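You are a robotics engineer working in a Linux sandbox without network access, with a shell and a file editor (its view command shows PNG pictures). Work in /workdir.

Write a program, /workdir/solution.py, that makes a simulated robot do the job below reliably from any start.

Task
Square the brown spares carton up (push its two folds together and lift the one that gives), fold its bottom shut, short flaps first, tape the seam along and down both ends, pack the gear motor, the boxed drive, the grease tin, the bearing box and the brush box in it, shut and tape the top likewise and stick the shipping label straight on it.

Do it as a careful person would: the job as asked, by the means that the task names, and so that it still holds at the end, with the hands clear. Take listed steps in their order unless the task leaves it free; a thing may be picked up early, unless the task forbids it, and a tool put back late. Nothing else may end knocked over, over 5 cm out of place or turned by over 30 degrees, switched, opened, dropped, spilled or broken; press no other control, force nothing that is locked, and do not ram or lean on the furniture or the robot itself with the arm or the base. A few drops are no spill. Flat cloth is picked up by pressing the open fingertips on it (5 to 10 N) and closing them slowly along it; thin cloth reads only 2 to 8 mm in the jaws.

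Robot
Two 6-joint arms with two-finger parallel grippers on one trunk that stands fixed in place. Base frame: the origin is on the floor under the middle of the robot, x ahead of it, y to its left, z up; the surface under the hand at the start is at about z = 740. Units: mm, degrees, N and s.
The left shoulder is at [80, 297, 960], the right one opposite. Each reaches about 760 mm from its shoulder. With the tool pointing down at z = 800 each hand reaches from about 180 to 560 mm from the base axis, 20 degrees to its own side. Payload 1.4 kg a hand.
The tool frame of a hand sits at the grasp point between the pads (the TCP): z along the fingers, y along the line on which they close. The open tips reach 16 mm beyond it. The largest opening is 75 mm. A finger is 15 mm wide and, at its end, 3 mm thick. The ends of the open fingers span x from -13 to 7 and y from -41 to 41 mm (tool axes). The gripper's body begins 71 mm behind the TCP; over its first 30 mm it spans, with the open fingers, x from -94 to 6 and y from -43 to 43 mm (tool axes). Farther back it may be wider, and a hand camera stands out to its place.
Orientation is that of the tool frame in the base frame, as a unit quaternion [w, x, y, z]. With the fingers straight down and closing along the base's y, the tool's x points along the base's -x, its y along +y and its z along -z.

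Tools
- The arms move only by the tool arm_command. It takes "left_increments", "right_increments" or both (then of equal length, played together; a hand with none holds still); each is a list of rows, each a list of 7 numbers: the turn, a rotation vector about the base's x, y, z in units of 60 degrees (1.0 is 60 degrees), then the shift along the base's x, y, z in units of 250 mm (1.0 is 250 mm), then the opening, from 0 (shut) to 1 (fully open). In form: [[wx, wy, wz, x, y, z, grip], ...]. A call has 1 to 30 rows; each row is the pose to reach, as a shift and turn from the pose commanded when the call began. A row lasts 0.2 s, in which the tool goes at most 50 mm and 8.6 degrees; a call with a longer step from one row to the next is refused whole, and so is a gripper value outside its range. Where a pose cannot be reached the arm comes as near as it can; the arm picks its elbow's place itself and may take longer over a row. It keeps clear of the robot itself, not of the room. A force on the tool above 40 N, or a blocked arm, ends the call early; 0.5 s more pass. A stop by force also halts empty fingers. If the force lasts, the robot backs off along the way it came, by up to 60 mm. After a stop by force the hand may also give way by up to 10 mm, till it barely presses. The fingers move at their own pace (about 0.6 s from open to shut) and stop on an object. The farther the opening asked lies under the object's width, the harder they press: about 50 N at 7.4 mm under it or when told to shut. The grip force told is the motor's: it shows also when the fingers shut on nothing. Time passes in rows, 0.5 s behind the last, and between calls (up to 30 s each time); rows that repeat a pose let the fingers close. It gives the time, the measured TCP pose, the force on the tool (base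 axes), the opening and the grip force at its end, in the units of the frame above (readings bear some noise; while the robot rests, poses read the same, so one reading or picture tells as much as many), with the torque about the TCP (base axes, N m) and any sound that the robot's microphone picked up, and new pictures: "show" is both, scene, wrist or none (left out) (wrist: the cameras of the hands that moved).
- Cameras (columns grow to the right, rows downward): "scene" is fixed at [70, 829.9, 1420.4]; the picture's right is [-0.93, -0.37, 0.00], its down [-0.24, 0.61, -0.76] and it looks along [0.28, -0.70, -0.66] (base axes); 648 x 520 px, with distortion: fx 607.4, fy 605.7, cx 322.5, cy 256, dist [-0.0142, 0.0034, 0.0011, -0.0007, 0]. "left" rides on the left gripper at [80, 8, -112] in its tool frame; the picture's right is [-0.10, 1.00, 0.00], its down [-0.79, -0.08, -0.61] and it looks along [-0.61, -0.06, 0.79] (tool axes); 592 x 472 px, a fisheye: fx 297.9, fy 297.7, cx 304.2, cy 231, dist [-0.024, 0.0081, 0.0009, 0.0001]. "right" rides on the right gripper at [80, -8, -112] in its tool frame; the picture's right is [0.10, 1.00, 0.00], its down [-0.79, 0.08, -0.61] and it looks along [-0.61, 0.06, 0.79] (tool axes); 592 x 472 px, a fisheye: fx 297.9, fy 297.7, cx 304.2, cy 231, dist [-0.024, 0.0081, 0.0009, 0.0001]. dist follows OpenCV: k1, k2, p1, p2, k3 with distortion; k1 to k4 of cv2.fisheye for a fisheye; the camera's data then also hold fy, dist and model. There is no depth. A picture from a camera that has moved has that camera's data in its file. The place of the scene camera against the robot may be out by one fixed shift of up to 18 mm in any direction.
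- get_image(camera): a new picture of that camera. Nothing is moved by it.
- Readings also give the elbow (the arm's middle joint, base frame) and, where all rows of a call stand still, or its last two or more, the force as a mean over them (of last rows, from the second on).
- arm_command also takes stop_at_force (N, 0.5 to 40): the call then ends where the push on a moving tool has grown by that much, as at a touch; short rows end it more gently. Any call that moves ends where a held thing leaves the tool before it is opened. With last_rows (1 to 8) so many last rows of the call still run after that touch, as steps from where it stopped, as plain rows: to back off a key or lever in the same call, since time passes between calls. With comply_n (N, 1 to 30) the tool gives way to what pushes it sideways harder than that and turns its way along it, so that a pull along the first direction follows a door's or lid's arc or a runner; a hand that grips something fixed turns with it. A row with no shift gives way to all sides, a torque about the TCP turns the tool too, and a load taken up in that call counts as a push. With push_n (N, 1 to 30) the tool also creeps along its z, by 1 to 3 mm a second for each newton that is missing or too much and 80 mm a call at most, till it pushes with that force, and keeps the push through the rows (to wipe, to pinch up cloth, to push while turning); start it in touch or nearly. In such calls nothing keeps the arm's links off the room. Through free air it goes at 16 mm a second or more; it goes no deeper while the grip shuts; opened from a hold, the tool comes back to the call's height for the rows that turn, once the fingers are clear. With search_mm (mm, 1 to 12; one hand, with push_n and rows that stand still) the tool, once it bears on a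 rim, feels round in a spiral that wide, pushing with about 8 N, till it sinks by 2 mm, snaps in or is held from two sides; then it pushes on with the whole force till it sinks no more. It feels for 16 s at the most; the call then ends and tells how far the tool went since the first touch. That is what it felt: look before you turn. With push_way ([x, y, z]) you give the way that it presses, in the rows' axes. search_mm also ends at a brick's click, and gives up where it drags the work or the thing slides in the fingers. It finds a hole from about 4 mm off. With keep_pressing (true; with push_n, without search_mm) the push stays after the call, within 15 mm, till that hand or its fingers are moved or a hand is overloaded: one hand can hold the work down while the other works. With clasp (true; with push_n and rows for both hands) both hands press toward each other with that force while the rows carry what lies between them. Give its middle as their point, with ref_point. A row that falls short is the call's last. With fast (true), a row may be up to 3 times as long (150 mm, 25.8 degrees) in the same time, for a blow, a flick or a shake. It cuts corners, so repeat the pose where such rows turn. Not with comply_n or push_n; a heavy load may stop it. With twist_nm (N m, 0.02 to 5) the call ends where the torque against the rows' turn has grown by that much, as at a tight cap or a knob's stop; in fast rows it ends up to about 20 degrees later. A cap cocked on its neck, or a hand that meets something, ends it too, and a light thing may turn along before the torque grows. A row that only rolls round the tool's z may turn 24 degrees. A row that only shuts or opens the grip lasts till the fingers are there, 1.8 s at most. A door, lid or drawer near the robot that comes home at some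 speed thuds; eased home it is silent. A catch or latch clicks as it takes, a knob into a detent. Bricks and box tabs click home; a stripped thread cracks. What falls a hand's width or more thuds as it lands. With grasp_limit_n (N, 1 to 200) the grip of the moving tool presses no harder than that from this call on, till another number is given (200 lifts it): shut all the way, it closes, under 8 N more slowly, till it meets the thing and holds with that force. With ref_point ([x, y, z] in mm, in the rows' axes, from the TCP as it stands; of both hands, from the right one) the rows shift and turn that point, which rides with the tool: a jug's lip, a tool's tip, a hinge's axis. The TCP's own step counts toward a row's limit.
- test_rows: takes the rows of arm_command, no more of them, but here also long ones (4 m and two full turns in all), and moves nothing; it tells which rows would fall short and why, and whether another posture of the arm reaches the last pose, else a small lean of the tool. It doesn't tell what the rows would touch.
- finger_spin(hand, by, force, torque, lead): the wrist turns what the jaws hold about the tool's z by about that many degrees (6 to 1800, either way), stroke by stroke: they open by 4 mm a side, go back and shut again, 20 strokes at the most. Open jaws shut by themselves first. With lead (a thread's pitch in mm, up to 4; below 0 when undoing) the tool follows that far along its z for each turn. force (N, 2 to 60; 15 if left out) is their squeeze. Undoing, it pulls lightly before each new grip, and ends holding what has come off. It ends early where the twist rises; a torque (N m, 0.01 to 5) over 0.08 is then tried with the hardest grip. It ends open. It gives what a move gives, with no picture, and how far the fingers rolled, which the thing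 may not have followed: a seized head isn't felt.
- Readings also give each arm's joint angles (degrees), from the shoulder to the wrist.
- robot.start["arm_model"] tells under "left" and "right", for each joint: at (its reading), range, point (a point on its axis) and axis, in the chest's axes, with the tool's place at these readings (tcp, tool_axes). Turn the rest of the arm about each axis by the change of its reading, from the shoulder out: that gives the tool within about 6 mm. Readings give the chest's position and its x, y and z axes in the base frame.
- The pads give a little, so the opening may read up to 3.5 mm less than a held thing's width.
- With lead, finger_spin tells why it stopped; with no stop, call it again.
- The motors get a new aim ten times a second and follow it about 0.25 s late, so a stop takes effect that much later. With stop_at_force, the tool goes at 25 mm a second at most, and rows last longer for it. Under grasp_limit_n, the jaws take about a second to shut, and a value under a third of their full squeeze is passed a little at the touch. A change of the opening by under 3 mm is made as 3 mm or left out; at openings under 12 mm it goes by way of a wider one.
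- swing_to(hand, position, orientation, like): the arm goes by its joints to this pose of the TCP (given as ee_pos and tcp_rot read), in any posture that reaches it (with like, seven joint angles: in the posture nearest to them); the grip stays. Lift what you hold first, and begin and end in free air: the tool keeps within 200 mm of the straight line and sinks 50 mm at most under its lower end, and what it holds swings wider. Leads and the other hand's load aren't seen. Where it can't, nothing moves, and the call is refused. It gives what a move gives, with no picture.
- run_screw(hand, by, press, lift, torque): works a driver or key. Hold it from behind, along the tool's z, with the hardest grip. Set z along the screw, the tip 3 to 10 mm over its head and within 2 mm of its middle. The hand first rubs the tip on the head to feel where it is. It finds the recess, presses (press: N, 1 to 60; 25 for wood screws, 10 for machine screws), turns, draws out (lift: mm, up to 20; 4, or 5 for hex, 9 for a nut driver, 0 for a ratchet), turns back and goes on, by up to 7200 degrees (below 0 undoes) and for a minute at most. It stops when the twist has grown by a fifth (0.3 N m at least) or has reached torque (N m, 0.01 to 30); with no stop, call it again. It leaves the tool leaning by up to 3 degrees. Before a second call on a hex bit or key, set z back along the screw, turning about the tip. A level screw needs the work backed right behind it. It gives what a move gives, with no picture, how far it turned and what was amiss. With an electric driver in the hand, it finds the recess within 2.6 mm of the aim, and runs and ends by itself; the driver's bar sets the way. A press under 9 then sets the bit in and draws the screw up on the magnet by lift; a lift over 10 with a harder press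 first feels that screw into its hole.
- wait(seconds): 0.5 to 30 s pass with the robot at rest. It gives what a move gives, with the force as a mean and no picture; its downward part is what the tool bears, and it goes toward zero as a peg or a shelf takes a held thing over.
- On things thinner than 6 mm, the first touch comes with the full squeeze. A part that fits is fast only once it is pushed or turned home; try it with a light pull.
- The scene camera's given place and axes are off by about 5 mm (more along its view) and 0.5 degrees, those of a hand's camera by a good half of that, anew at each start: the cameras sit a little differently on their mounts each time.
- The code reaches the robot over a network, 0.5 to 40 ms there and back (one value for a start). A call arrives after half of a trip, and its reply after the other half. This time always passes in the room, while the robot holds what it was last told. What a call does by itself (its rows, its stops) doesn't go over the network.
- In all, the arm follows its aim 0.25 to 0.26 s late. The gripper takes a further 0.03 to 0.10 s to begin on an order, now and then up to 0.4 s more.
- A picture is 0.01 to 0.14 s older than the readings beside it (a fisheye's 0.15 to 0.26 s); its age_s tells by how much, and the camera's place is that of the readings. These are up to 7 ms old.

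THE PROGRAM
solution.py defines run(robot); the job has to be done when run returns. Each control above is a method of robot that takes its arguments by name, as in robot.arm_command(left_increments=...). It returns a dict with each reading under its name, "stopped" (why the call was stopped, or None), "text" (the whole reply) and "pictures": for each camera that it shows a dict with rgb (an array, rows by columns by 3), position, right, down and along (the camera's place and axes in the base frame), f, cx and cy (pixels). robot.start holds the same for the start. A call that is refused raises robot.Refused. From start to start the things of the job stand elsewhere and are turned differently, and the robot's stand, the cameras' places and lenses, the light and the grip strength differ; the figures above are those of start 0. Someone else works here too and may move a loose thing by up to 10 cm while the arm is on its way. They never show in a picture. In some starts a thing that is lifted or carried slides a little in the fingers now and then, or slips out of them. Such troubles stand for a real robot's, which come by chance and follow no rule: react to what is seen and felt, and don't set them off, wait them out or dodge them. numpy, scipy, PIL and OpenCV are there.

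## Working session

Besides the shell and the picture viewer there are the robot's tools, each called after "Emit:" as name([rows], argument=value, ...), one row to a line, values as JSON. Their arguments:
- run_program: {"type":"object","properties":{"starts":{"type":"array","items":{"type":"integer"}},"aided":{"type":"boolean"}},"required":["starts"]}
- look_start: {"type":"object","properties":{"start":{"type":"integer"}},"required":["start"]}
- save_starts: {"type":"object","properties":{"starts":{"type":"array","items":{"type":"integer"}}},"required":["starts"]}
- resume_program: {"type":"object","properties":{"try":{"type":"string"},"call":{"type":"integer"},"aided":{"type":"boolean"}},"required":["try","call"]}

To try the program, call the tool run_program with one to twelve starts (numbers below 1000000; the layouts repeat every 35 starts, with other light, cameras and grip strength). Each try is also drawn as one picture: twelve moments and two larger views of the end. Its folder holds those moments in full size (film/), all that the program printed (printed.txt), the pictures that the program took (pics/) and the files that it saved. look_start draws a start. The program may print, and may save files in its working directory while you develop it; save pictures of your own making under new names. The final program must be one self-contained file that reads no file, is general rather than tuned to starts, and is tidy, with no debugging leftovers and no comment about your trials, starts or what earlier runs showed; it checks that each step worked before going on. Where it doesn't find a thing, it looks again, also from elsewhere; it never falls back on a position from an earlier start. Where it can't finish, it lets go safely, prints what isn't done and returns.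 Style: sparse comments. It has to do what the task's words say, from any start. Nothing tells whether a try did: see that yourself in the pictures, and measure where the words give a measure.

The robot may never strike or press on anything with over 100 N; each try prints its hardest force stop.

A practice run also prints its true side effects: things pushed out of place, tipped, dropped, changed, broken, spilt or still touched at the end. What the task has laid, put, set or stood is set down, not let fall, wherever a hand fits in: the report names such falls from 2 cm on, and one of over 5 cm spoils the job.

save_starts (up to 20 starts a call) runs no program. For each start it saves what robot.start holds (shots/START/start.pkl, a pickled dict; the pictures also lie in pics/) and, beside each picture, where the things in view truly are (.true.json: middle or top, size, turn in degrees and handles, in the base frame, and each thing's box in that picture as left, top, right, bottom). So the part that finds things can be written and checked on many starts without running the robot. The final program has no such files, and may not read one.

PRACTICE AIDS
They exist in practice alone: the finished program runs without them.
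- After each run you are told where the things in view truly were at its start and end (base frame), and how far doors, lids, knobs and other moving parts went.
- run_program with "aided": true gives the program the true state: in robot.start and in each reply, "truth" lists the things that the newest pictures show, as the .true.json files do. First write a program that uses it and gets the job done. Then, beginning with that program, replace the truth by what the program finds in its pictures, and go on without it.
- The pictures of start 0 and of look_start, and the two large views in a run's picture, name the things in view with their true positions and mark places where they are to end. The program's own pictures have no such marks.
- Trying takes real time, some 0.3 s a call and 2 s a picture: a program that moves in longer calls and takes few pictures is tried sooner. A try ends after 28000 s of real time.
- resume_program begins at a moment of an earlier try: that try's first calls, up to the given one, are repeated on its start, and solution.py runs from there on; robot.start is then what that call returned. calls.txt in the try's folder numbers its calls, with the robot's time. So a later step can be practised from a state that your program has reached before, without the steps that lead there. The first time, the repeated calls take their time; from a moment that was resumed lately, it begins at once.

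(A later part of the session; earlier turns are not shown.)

```bash
cd /workdir; ls; wc -l src/*.py; cat src/job.py
```

```text
__pycache__
data
dev
pics
runs
shots
solution.py
src
start0
  185 src/arms.py
  218 src/core.py
  137 src/dev.py
  690 src/job.py
   11 src/mk.py
   67 src/world.py
 1308 total


class Job:
    def __init__(self, robot):
        self.arms = Arms(robot)
        self.things, self.edge, self.packed = {}, None, []

    @property
    def carton(self):
        return self.things['carton']

    def boxes(self, *skip):
        rear = block(self.edge.at(720, 700), self.edge.az, (400, 2000, 240))
        return [rear] + [box for name, thing in self.things.items() if name not in skip for box in thing.boxes()]

    def travel(self, skip=(), loads=None, **goals):
        self.arms.travel(goals, self.boxes(*skip), loads)

    def best(self, hand, poses, lo, hi, opening=0, skip=(), cost=None, enough=15, extra=(), load=None):
        """The choice within bounds for which a run of poses is easiest to take."""
        boxes = TRUNK + self.boxes(*skip) + list(extra)
        balls = hand_balls(opening) if load is None else np.vstack([hand_balls(opening), load])

        def score(x):
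            return np.minimum(ease(hand, *poses(x), balls, boxes).min(-1), enough) - (cost(x) if cost else 0)

        x = search(score, lo, hi, size=120)[0]
        return x, ease(hand, *poses(x[None]), balls, boxes).min()

    def survey(self):
        shots = []
        for az, r, z, tilt in ((0, 110, 1135, 10), (-12, 200, 1155, 20)):
            goals = {}
            for h in HANDS:
                R = aimed(az * SIDE[h], tilt)
                goals[h] = vec(60, 300 * SIDE[h], z) + r * heading(az * SIDE[h]) - R @ CAMERA[h], R, 0
            self.arms.travel(goals, [])
            shots += [self.arms.picture(h) for h in HANDS]
        self.edge, self.things = self.find_all(shots)

    def work_place(self):
        """The spot nearest the middle of both arms' reach where the carton can be turned."""
        boxes = self.boxes('carton')

        def score(x):
            p = vec(x[:, 0], x[:, 1], TABLE + 10)
            inside = (p - self.edge.centre) @ heading(self.edge.az)
            return np.minimum(gaps(p, 165, boxes), 0) + 3 * np.minimum(inside - 105, 0) - .3 * norm(x - (385, 0))

        return vec(*search(score, (300, -150), (600, 200))[0], TABLE)

    # Squaring

    def square(self):
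        arms, flat = self.arms, self.carton
        left, turn = heading(flat.az + 90), rot(Z, flat.az)

        def stop_poses(x):
            R = turn @ aimed(x[:, :1], x[:, 1:2], x[:, 2:3])
            return tipped(flat.at(x[:, 3:], vec(202, 170), 4), R)[:2]

        def lift_poses(x):
            R = turn @ rot(X, 14) @ aimed(0, x[:, :1])
            return tipped(flat.at(x[:, 1:], vec(-205, -195), 4), R)[:2]

        x, _ = self.best('left', stop_poses, (-90, 10, -125, -32), (-10, 45, -55, 10), skip=['carton'],
                         cost=lambda x: np.abs(x - (-50, 30, -90, -15)) @ (.1, .2, .1, .1))
        y, _ = self.best('right', lift_poses, (5, -28), (45, 0), skip=['carton'], cost=lambda y: np.abs(y - (20, x[3])) @ (.15, .2))
        stop, lifter = stop_poses(x[None])[1][0, 0], lift_poses(y[None])[1][0, 0]
        A, C = flat.at(x[3], 195), flat.at(y[1], -195)
        self.travel(left=tipped(A + 7 * left + 70 * Z, stop), right=tipped(C - 10 * left + 70 * Z, lifter))
        self.look_at_folds()
        arms.both([(tipped(A + 7 * left + 14 * Z, stop), tipped(C - 10 * left + 14 * Z, lifter))], speed=80)
        arms.both([(pushing('left', A + 7 * left - 2 * Z, stop, -6 * Z), pushing('right', C - 10 * left + Z, lifter, -3 * Z))], speed=30)
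        A, floor = arms.tip('left'), arms.tip('right')[2]

        def at(angle, push, press=7, shift=0):
            fold = C + 160 * ((cos(2) - cos(angle)) * left + (sin(angle) - sin(2)) * Z)
            way = unit(A - fold)
            return (pushing('left', A + shift * left + (0 if press else 10) * Z, stop, -push * way * (1, 1, 0) - press * Z),
                    pushing('right', fold + shift * left, lifter, push * way))

        for height in (6, 4, 2, 5, 3):
            C[2] = floor + height
            arms.move({'right': [tipped(C - 9 * left, lifter), tipped(C, lifter), pushing('right', C + 3 * left, lifter, 4 * left)]}, speed=40)
            C = arms.tip('right')
            arms.both([at(*s) for s in ((2, 4), (3, 8), (4.5, 12), (4.5, 17), (4.5, 23), (9, 22), (14, 20), (22, 14), (35, 8))], speed=50)
            self.note('opened', C[2] - floor, norm(A - C), norm(A - C) - norm(arms.tip('left') - arms.tip('right')))
            if norm(A - C) - norm(arms.tip('left') - arms.tip('right')) > 12:
                break
            arms.both([at(14, 8), at(2, 4), at(2, 0)], speed=60)
        else:
            raise Failed('the carton does not open')
        shift = float(np.clip((self.work_place() - flat.at(0, 77)) @ left, -170, -50))
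        arms.both([at(45, 5), at(60, 4), at(75, 3), at(88, 3), at(88, 3, 0), at(88, 3, 0, shift)], speed=70)
        self.things['carton'] = Thing('tube', flat.at(0, 77 + shift), flat.az)
        self.break_creases()
        self.see_tube()

    def break_creases(self):
        """Bends the tube well past square with open jaws astride its top crease, so that it stays square by itself."""
        arms, tube = self.arms, self.carton
        ahead, left = heading(tube.az), heading(tube.az + 90)

        def astride(lean, angle):
            S = rot(Z, tube.az) @ rot(X, 90 - angle / 2)
            corner = tube.at(-5, -HALF[0] - 165 * cos(angle), 2 + 165 * sin(angle))
            return corner - (27 * cos(angle / 2) / sin(angle / 2))[..., None] * S[..., 2], S @ aimed(0, lean)

        lean = self.best('right', lambda x: tipped(*astride(x, vec(90, 115, 140)))[:2], [10], [55], 55, ['carton'],
                         lambda x: .1 * np.abs(x[:, 0] - 20))[0][0]

        def at(angle, push, press, by=0):
            point, R = astride(lean, np.float64(angle))
            return pushing('right', point + by, R, push * left - press * Z, .73)

        arms.move({'right': [at(88, 3, 0, -38 * left - 2 * Z), at(88, 3, 0, -34 * left + 16 * Z), at(90, 3, 0, 16 * Z), at(90, 3, 0), at(91, 3, 9)]}, speed=50)
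        self.watch('astride')
        p, R, _ = arms.aim['left']
        arms.move({'left': [(p + 30 * left + 25 * Z, R, 0), (p + 60 * left + 200 * Z - 40 * ahead, R, 0),
                            (p + 150 * left + 220 * Z - 60 * ahead, R, 0)]}, speed=180)
        self.watch('left off')
        arms.move({'right': [at(100, 2.5, 9), at(112, 1.5, 8), at(124, 1, 7), at(136, 1, 9)]}, speed=60)
        self.watch('over')
        arms.move({'right': [at(124, 0, 3), at(112, 0, 2), at(100, 0, 1), at(88, 0, 0), at(88, 0, 0, 60 * Z - 50 * left)]}, speed=80)
        self.watch('off')

    def stand_up(self):
        """Tips the lying tube over its far end by its upper long flap, so that its bottom comes up."""
        arms, tube, place = self.arms, self.carton, self.work_place()
        pivots = tube.at(131), place - HALF[1] * X
        stages = np.array([(0, 0, 0, 32), (15, 0, 0, 17), (31, 0, 0, 0), (31, 0, 25, 0), (50, .5, 25, 0), (70, 1, 25, 0),
                           (70, 1, 0, 0), (80, 1, 0, 0), (90, 1, 0, 0), (0, 0, 0, 32)], float)
        depth = vec(*[18] * 9, -32)[:, None]

        def poses(x, s):
            tilt, share, lift, bend = stages.T
            A = rot(Z, tube.az * (1 - share)) @ rot(Y, tilt)
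            F = A @ rot(Y, bend)
            p = pivots[0] + share[:, None] * (pivots[1] - pivots[0]) + lift[:, None] * Z + apply(A, vec(-262, x[:, 1:], 165))
            return p + depth * F[..., 0], F @ rot(Z, -s * x[:, :1]) @ frame(X, s * Y)

        options = {h: self.best(h, lambda x: poses(x, SIDE[h]), (0, -25), (55, 25), 60, ['carton'],
                                lambda x: np.abs(x - (30, 0)) @ (.1, .2)) for h in HANDS}
        hand = max(HANDS, key=lambda h: options[h][1])
        self.note('stand', options)
        p, R = (a[0] for a in poses(options[hand][0][None], SIDE[hand]))
        self.rest(OTHER[hand])
        self.travel(**{hand: (p[9], R[9], .8)})
        arms.move({hand: [(p[0], R[0], .8), (p[0], R[0], .5), (p[1], R[1], .35), (p[2], R[2], .2)]}, speed=70)
        self.pinch(hand)
        arms.move({hand: [(p[k], R[k], 0) for k in (3, 4, 5)]}, speed=80)
        arms.move({hand: [(p[k], R[k], 0) for k in (6, 7, 8)]}, speed=50)
        self.things['carton'] = Carton(place, 90, STANDING)
        arms.grip(hand, .5)
        arms.shift(hand, 35 * Z - 30 * R[8][:, 2])
        self.see_carton()

    def rest(self, *hands):
        goals = {}
        for h in hands:
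            goals[h] = vec(290, 290 * SIDE[h], 1040), aimed(-15 * SIDE[h], 25), 0
        self.travel(**goals)

    def look(self, target, far=340, tilt=38):
        """Pictures of a point from both sides."""
        goals = {}
        for h in HANDS:
            az = azimuth(target - vec(100, 400 * SIDE[h], 0))
            goals[h] = self.arms.viewpoint(h, target, self.boxes(), az, tilt, far, goals.get(OTHER[h]))
        self.travel(**goals)
        return [self.arms.picture(h) for h in HANDS]

    def turn_carton(self, az):
        """Carries the carton by an upright long flap to the work place, with its seam toward az."""
        arms, c, place = self.arms, self.carton, self.work_place()
        share = np.linspace(0, 1, 7)
        skew, along = (g.reshape(-1, 1) for g in np.meshgrid(np.arange(-10, 56, 5.0), np.arange(-45, 46, 15.0)))
        boxes, options = TRUNK + self.boxes('carton'), []
        for hand, k, back, by in product(HANDS, (1, 3), (0, 180), wrap(az - c.az, 180) + vec(-180, 0, 180)):
            if abs(by) < 125:
                p = c.centre + share[:, None] * (place - c.centre) + apply(rot(Z, by * share), c.crease(k) - c.centre + 60 * Z + along[..., None] * c.out(0))
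                R = aimed(c.az + back + by * share, skew)
                room = np.minimum(ease(hand, p + 12 * Z, R, hand_balls(50), boxes).min(-1), ease(hand, p[:, 0], R[:, 0], PALM, c.boxes()))
                room = np.minimum(room, joints_for(hand, p[:, ::6] + 50 * Z, R[:, ::6])[1].min(-1) + 5)
                score = np.minimum(room, 15) - .08 * np.abs(along[:, 0]) - .02 * abs(by) - .03 * np.abs(skew[:, 0])
                i = score.argmax()
                options.append((score[i], hand, p[i], R[i], c.az + by))
        score, hand, p, R, az = max(options, key=lambda option: option[0])
        self.note('turn', score, hand, az)
        self.rest(OTHER[hand])
        self.travel(**{hand: (p[0] + 50 * Z, R[0], .65)})
        arms.move({hand: [(p[0], R[0], .65)]}, speed=70)
        self.pinch(hand)
        arms.move({hand: [(a + 14 * Z, b, 0) for a, b in zip(p, R)]}, speed=80, turn=30)
        arms.move({hand: [(p[-1], R[-1], 0)]}, speed=30)
        self.things['carton'] = Carton(place, wrap(az - 45, 180) + 45, c.hinge, c.flaps)
        arms.grip(hand, .5)
        arms.shift(hand, 50 * Z)
        self.see_carton()

    # Folding

    def fork(self, hand, x, inward, up, lean):
        """Open jaws at a hand's flap: the upper fingertip folds it, the lower one centres the carton from outside the wall."""
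        c, s = self.carton, SIDE[hand]
        k = c.facing(s * Y)
        S = aimed(azimuth(-c.out(k)), lean, -90 * s)
        R = S @ rot(-Y, x[:, 1:])
        upper = c.crease(k) - inward[:, None] * c.out(k) + up[:, None] * Z + x[:, :1, None] * S[..., 0]
        return upper - TIP * R[..., 2] - 38 * R[..., 1] * np.sign(R[..., 2:, 1]), R

    def fold_pair(self, deep):
        """Folds the flaps to the left and right together, as far as the last of the given stages, and lets go."""
        arms, c = self.arms, self.carton
        splayed = bool(c.flaps[[c.facing(Y), c.facing(-Y)]].min() < -12)
        there = [(-72, 50, 45)] * splayed + [(-30, 50, 45), (0, 48, 45), (28, 47, 45), (48, 42, 45), (54, 20, 42)] + deep
        stages = np.array(there + deep[-2::-1] + [(52, 15, 38), (40, 50, 42), (5, 80, 42), (-35, 85, 45)], float)
        boxes = TRUNK + self.boxes('carton') + [box for k in range(4) if k % 2 != c.facing(Y) % 2 for box in c.boxes()[2 * k:2 * k + 2]]

        def score(x):
            room = [ease(h, *self.fork(h, x[:, (0, 1 + i)], *stages.T), hand_balls(75), boxes).min(-1) for i, h in enumerate(HANDS)]
            return np.minimum(np.minimum(*room), 14) - np.abs(x - (15, 0, 0)) @ (.08, .08, .08)

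        x, room = search(score, (0, -10, -10), (50, 30, 30), size=60, rounds=5)
        self.note('fork', x, room)
        ways = {h: [(p, R, 1) for p, R in zip(*(a[0] for a in self.fork(h, x[None, (0, 1 + i)], *stages.T)))] for i, h in enumerate(HANDS)}
        last = len(there) - 1
        self.travel(**{h: way[0] for h, way in ways.items()})
        arms.move({h: way[1:2] for h, way in ways.items()}, speed=70)
        for k in range(2, last):
            arms.track({h: way[k] for h, way in ways.items()}, tries=1)
        self.note('folded', arms.track({h: way[last] for h, way in ways.items()}, within=2.5, tries=4))
        self.watch('over')
        arms.move({h: way[last + 1:] for h, way in ways.items()}, speed=90)

    def fold_short(self):
        self.fold_pair([(54, 0, 35), (48, -24, 27), (44, -33, 23) if self.packed else (34, -44, 19)])
        self.carton.flaps[::2] = 88
        self.see_carton()

    def bending(self, hand, stages, lo, hi, best):
        """Poses for pinching the flap on a hand's side, at stages (the flap's angle, the distance from its crease)."""
        c, s = self.carton, SIDE[hand]
        k = c.facing(s * Y)
        angle, up = np.array(stages, float).T
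        F = rot(Z, c.az + 90 * k) @ rot(-Y, angle)

        def poses(x):
            return c.crease(k) + apply(F, vec(0, s * x[:, 1:], up)), F @ aimed(-90 * s, x[:, :1])

        x, room = self.best(hand, poses, lo, hi, 30, ['carton'], lambda x: np.abs(x - best) @ (.1, .1))
        self.note('bend', x, room)
        return list(zip(*(a[0] for a in poses(x[None]))))

    def start_long_flap(self):
        """Bends the left long flap over the short ones, while the right hand's open fingers between them hold both down."""
        arms, c = self.arms, self.carton
        k = c.facing(Y)
        bent = Carton(c.centre, c.az, c.hinge, 30 * (np.arange(4) == k)).boxes()

        def poses(x):
            return tipped(c.at(0, 0, c.hinge - TABLE + vec(105, 25, -17)) - x[:, 1:, None] * c.out(k), aimed(azimuth(c.out(k)), x[:, :1]).repeat(3, 1))[:2]

        x, room = self.best('right', poses, (15, 0), (35, 30), 75, ['carton'], extra=bent[2:4] + bent[6:], enough=30)
        self.note('start', x, room)
        hold = [(p, R, 1) for p, R in zip(*(a[0] for a in poses(x[None])))]
        way = self.bending('left', [(0, 120), (0, 62), (28, 62), (45, 62), (62, 62), (30, 62), (30, 125)], (45, 75), (60, 95), (52, 90))

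        def go(stages, grip):
            arms.move({'left': [(*way[k], grip) for k in stages]}, speed=70, turn=25)

        self.travel(right=hold[0], left=(*way[0], .6))
        go([1], .6)
        self.pinch('left')
< truncated lines 294-456 >
...sps the carton by a top corner and rolls it over its far edge, so that its open end faces the robot."""
        arms, c, place = self.arms, self.carton, self.work_place()
        u, v = c.out(0), c.out(1)
        start, end = c.at(-96), place + 100 * u + max(0, 140 - self.on_table(place)) * X
        # Each stage: the share of the way, the distance short of the end, the height, and the hands' roll.
        share, back, height, roll = np.array([(0, 0, 162, 0), (.3, 160, 215, 8), (.7, 170, 255, 16), (1, 180, 280, 22), (1, 150, 266, 22),
                                              (1, 100, 258, 22), (1, 50, 241, 22), (1, 0, 216, 22)], float).T
        pivots = start + share[:, None] * (end - back[:, None] * u - start) + height[:, None] * Z

        def poses(x, s):
            """The pad of the lower finger meets the wall with its edge, which holds and yet lets the carton swing."""
            R = rot(v, x[:, :1] + roll) @ aimed(c.az - 90 * s, x[:, 1:2], -90 * s) @ rot(-Y, x[:, 2:])
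            return pivots + s * HALF[1] * v - TIP * R[..., 2] + 37.5 * R[..., 1] * np.sign(R[..., 2:, 1]), R

        ways = {}
        for h in HANDS:
            x, room = self.best(h, lambda x: poses(x, SIDE[h]), (-60, 30, -10), (10, 34, 15), 75, ['carton'],
                                lambda x: np.abs(x - (-30, 32, 4)) @ (.1, .2, .2))
            self.note('clasp', h, x, room)
            ways[SIDE[h]] = h, *(a[0] for a in poses(x[None], SIDE[h]))

        def at(k, gap=0, force=0, up=0):
            return [(*pressing(h, p[k] + gap * s * v + up * Z, R[k], (-force * s * v, pivots[k] + HALF[1] * s * v)), 1) for s, (h, p, R) in ways.items()]

        self.travel(**dict(zip(HANDS, at(0, 40, up=30))))
        arms.both([at(0, 15), at(0), at(0, 0, 8)], speed=50)
        arms.both([at(k, 0, 8) for k in range(1, len(pivots))], speed=65)
        self.watch('laid')
        arms.both([at(-1), at(-1, 30, up=5)], speed=60)
        self.things['carton'] = Thing('lying carton', end - 74 * u, c.az)
        self.see_lying()

    def set_upright(self):
        """Takes the lying carton by a long flap and stands it on its bottom."""
        arms, c, place = self.arms, self.carton, self.work_place()
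        tip, share = vec(0, 0, 10, 27, 45, 63, 80, 90, 90), vec(0, 0, .2, .45, .7, .9, 1, 1, 1)
        height = 118.5 * cos(tip) + 92.5 * sin(tip) + vec(0, *[16] * 7, 0)
        centres = c.centre + share[:, None] * (place - c.centre) + height[:, None] * Z
        roof = [(c.at(0, 0, 235), rot(Z, c.az), vec(92.5, 83.5, 2))]
        boxes, options = TRUNK + self.boxes('carton'), []
        for hand in HANDS:
            def poses(x):
                A = rot(Z, c.az + share * (SIDE[hand] * x[:, 2:] - c.az)) @ rot(Y, tip)
                p, R = centres + apply(A, vec(-76, 81.7 * SIDE[hand], x[:, 1:2])), A @ aimed(0, x[:, :1])
                return np.hstack([p, p[:, (0, -1)] - 50 * R[..., 2][:, (0, -1)]]), np.hstack([R, R[:, (0, -1)]])

            def score(x):
                p, R = poses(x)
                rooms = [ease(hand, p, R, hand_balls(45), boxes).min(-1), ease(hand, p[:, 0], R[:, 0], hand_balls(45), roof),
                         ease(hand, p[:, 0], R[:, 0], PALM, c.boxes())]
                return np.minimum(np.min(rooms, 0), 15) - np.abs(x - (75, 20, 50)) @ (.05, .02, .02)

            x, room = search(score, (60, -40, 0), (95, 70, 90), size=120)
            options.append((room, hand, *(a[0] for a in poses(x[None])), SIDE[hand] * x[2], x))
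        self.note('upright', [(round(o[0]), o[1][0], o[5]) for o in options])
        _, hand, p, R, az = max(options, key=lambda option: option[0])[:5]
        self.rest(OTHER[hand])
        self.travel(**{hand: (p[-2], R[-2], .6)})
        arms.move({hand: [(p[0], R[0], .6)]}, speed=70)
        self.pinch(hand)
        arms.move({hand: [(a, b, 0) for a, b in zip(p[1:-3], R[1:-3])]}, speed=80, turn=28)
        self.watch('hanging')
        arms.move({hand: [(p[-3], R[-3], 0)]}, speed=30)
        self.things['carton'] = Carton(place, az, UPRIGHT)
        arms.grip(hand, .5)
        arms.move({hand: [(p[-1], R[-1], .5)]})
        self.see_carton()

    def pinch(self, hand):
        if not 1.2 < self.arms.grip(hand, 0, hold=3, grasp_limit_n=200) < 6:
            raise Failed('the flap is not between the fingers')

    # Packing

    def splay(self):
        """Bends the short flaps outward, both at once, to let a hand and its camera into the carton."""
        arms, c = self.arms, self.carton
        stages = [(0, 115), (0, 66), (-25, 66), (-50, 66), (-74, 66), (-55, 66), (-40, 66), (-40, 120)]
        ways = {h: self.bending(h, stages, (10, -10), (50, 40), (25, 0)) for h in HANDS}

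        def go(stages, grip, **how):
            arms.move({h: [(*way[k], grip) for k in stages] for h, way in ways.items()}, **how)

        self.travel(**{h: (*way[0], .6) for h, way in ways.items()})
        go([1], .6, speed=70)
        go([1], 0, hold=3, grasp_limit_n=200)
        if not all(1.2 < arms.opening(h) < 6 for h in HANDS):
            raise Failed('the flaps are not between the fingers')
        go([2, 3, 4], 0, turn=30)
        self.watch('splayed')
        go([5, 6], 0, turn=30)
        go([6, 7], .4, speed=70)
        c.flaps[::2] = -40
        self.see_carton()

    def grasp(self, thing, turn, lean, offset=0):
        """The tool's pose on one of the goods, in the thing's own axes."""
        R = aimed(turn, lean)
        return heading(turn) * np.asarray(offset)[..., None] + max(8, SIZES[thing.name][2] - 18) * Z - TIP * R[..., 2], R

    def grasp_options(self, thing):
        """For each hand and width to be spanned: the best turn of the tool at each of the LEANS, and the room that it leaves."""
        length, width, _ = SIZES[thing.name]
        A, boxes = rot(Z, thing.az), TRUNK + self.boxes(thing.name)
        for hand, span in product(HANDS, {width, length}):
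            if SIDE[hand] * thing.centre[1] > -60 and span < 60:
                turns = np.arange(0, 360, 15 if thing.name == 'grease tin' else 90 if length == width else 180) + 90.0 * (span != width)
                p, R = self.grasp(thing, turns[:, None], LEANS)
                p, R = thing.centre + apply(A, p), A @ R
                room = np.minimum(*(ease(hand, p - back * R[..., 2], R, hand_balls(span + 20), boxes) for back in (0, 70)))
                sight = p[..., None, :] + np.linspace(.1, .7, 7)[:, None] * apply(R, CAMERA[hand])[..., None, :]
                room = np.minimum(room, gaps(sight, 0, boxes).min(-1) - 8)
                yield hand, span, turns[room.argmax(0)], room.max(0)

    def plan_packing(self, thing):
        """The best grasp and way into the carton."""
        c, (length, width, tall) = self.carton, SIZES[thing.name]
        far = c.out(c.facing(X))
        left = np.cross(Z, far)
        slot = c.centre + SLOTS[thing.name][0] * far + SLOTS[thing.name][1] * left
        packed = [box for other in self.packed for box in other.boxes()]
        height = vec(0, 30, 70, 110, 150, 195)[:, None]
        plans = []
        for hand, span, turns, outside in self.grasp_options(thing):
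            along = length + width - span
            corners = np.array(list(product((-.5, 0, .5), (-.5, .5), (0, 1)))) * (along, span, tall)
            play = max(0, along - 50) / 2

            def poses(x):
                lean, offset, ahead, aside, yaw, pitch, roll = x[:, :7].T
                p, R = self.grasp(thing, 0.0, lean, offset * play)
                A = rot(Z, azimuth(-SIDE[hand] * left) + yaw) @ rot(X, roll) @ rot(-Y, pitch)
                low = apply(A[:, None], corners)[..., 2].min(1, keepdims=True)
                foot = slot + ahead[:, None] * far + aside[:, None] * left + (FLOOR - TABLE - low + x[:, 11:]) * Z
                way = (foot + apply(A, p))[:, None] + height * (Z + x[:, None, 7:8] * far + x[:, None, 8:9] * left)
                share = (height[:, 0] / 195) ** 1.5
                B = rot(-left, x[:, 9:10] * share) @ rot(far, x[:, 10:11] * share) @ A[:, None]
                return way, B @ R[:, None], way[:, :, None] + apply(B[:, :, None], (corners - p[:, None])[:, None]), foot, A

            def rooms(x):
                p, R, load, foot, _ = poses(x)
                walls = (HALF[:2] - 3.6 - np.abs((load[:, :-1] - c.centre) @ rot(Z, c.az))[..., :2]).min((1, 2, 3))
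                reach, clear = joints_for(hand, p, R)[1].min(-1), ease(hand, p, R, hand_balls(span + 12), c.boxes(20), False).min(-1)
                others = np.minimum(gaps(load[:, :2], 0, packed).min((1, 2)), 3 + ease(hand, p[:, 0], R[:, 0], hand_balls(span + 12), packed, False))
                return np.stack([np.interp(x[:, 0], LEANS, outside), reach, clear, walls, others]), norm(foot - slot)

            def score(x):
                room, off = rooms(x)
                tilt = np.hypot(x[:, 5], x[:, 6])
                lack = np.maximum(vec(6, 5, 11, 6, 5)[:, None] - room, 0)
                return -lack.sum(0) - .15 * off - .1 * tilt - np.maximum(tilt - 16, 0) - .05 * np.abs(x[:, 4]) - np.abs(x[:, 1]) - .2 * x[:, 11]

            x, value = search(score, (-25, -1, -8, -8, -10, -16, -16, -.3, -.4, -5, -25, 0), (20, 1, 8, 8, 10, 16, 16, .3, .4, 35, 25, 8), rounds=12)
            p, R, _, foot, A = (a[0] for a in poses(x[None]))
            turn = turns[np.abs(LEANS - x[0]).argmin()]
            plans.append(dict(value=value, hand=hand, span=span, grasp=self.grasp(thing, turn, x[0], x[1] * play), way=list(zip(p, R)), x=x,
                              rooms=rooms(x[None])[0][:, 0], place=Thing(thing.name, foot, azimuth(A[:, 0]) + 90 * (span != width), FLOOR)))
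        return max(plans, key=lambda plan: plan['value'])

    def plan_relay(self, thing):
        """A grasp, and a free spot near the arm from which the thing can be taken with upright fingers."""
        plans = []
        for hand, span, turns, room in self.grasp_options(thing):
            value = np.minimum(room, 10) - .05 * np.abs(LEANS)
            k = value.argmax()
            plans.append(dict(value=value[k], hand=hand, span=span, grasp=self.grasp(thing, turns[k], LEANS[k])))
        plan = max(plans, key=lambda plan: plan['value'])
        hand, (p, R), boxes = plan['hand'], plan['grasp'], self.boxes(thing.name)
        base = vec(60, 300 * SIDE[hand], TABLE)

        def poses(x):
            spot, A = base + x[:, :1] * heading(x[:, 1]), rot(Z, x[:, 1] + x[:, 2] - azimuth(-R[:, 0]))
            return spot, spot + apply(A, p), A @ R

        def score(x):
            spot, p, R = poses(x)
            free = gaps(spot + 20 * Z, SIZES[thing.name][0] / 2, boxes)
            room = np.minimum(np.minimum(ease(hand, p, R, hand_balls(75), TRUNK + boxes), free - 15), self.on_table(spot) - 50)
            return np.minimum(room, 15) + .1 * np.minimum(gaps(spot + 90 * Z, 0, boxes), 120) - .1 * np.abs(x[:, 0] - 330) - .02 * np.abs(x[:, 2])

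        x = search(score, (250, -70, -70), (520, 70, 70), size=120)[0]
        spot, p, Q = (a[0] for a in poses(x[None]))
        self.note('relay', plan['value'], x)
        return dict(plan, way=[(p, Q), (p + 30 * Z, Q), (p + 95 * Z, Q)], place=Thing(thing.name, spot, azimuth((Q @ R.T)[:, 0])))

    def carry(self, name, plan):
        """Takes one of the goods and sets it down as planned. Tells whether it was still where the plan expects it."""
        arms, hand, span, planned = self.arms, plan['hand'], plan['span'], self.things[name]
        wide = min(1, (span + 22) / 75)

        def at(back, opening):
            thing, (p, R) = self.things[name], plan['grasp']
            A = rot(Z, planned.az + wrap(thing.az - planned.az, 90) * (name != 'grease tin'))
            return thing.centre + A @ (p - back * R[:, 2]), A @ R, opening

        def take():
            for back in (32, 0):
                if not self.see_thing(hand, name) or norm(self.things[name].centre - planned.centre) > 20:
                    return False
                arms.move({hand: [at(back, wide)]}, speed=45)
                if arms.off(hand) > 13:
                    return False
            arms.track({hand: at(0, wide)}, within=2, tries=1, most=3)
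            return abs(arms.grip(hand, 0, hold=2, grasp_limit_n=SQUEEZE[name]) - span + 1.5) < 6

        above = at(75, wide)
        self.travel(**{hand: above})
        if not take():
            arms.grip(hand, wide)
            arms.move({hand: [above]})
            self.find_thing(name)
            return False
        arms.shift(hand, 95 * Z, speed=90)
        self.note('lifted', arms.opening(hand), arms.pose(hand)[0] - arms.aim[hand][0])
        del self.things[name]
        size, (p, R) = vec(*SIZES[name]), plan['grasp']
        load = np.column_stack([(np.array(list(product((-.3, .3), [0], [.5]))) * size - p) @ R, [size[1] * .6] * 2])
        self.travel(loads={hand: load}, **{hand: (*plan['way'][-1], 0)})
        arms.move({hand: [(p, R, 0) for p, R in plan['way'][-2:0:-1]]}, speed=80)
        arms.move({hand: [(*plan['way'][0], 0)]}, speed=35)
        self.note('down', arms.pose(hand)[0] - arms.aim[hand][0])
        free = (span + 12) / 75
        arms.grip(hand, free)
        arms.move({hand: [(p, R, free) for p, R in plan['way'][1:]]}, speed=90)
        self.things[name] = plan['place']
        return True

    def pack(self, name):
        relayed = False
        for _ in range(5):
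            plan = self.plan_packing(self.things[name])
            self.note('plan', plan['hand'], plan['value'], plan['rooms'], plan['x'])
            relay = not relayed and plan['rooms'][0] < 8 and plan['rooms'].min() < 3
            if relay:
                plan = self.plan_relay(self.things[name])
            self.rest(OTHER[plan['hand']])
            if self.carry(name, plan):
                if not relay:
                    self.packed.append(self.things.pop(name))
                    return self.see_carton()
                relayed = True
        raise Failed('the %s keeps moving' % name)

    def steps(self):
        return [('look round', self.survey), ('square the carton', self.square), ('stand the carton up', self.stand_up),
                ('fold the short bottom flaps', self.fold_short), ('turn the carton', lambda: self.turn_carton(-20)),
                ('turn the gun', self.turn_gun),
                ('fold the long bottom flaps', self.fold_long), ('hold the bottom shut', self.hold_shut), ('tape the bottom', self.tape),
                ('lay the carton down', self.lay_down), ('set the carton upright', self.set_upright),
                ('turn the carton', lambda: self.turn_carton(90)),
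                ('spread the short flaps', self.splay), *[('pack the ' + name, lambda name=name: self.pack(name)) for name in GOODS],
                ('fold the short top flaps', self.fold_short), ('turn the carton', lambda: self.turn_carton(-25)),
                ('start a long top flap', self.start_long_flap), ('fold the long top flaps', self.fold_long), ('hold the top shut', self.hold_shut), ('tape the top', self.tape)]
```

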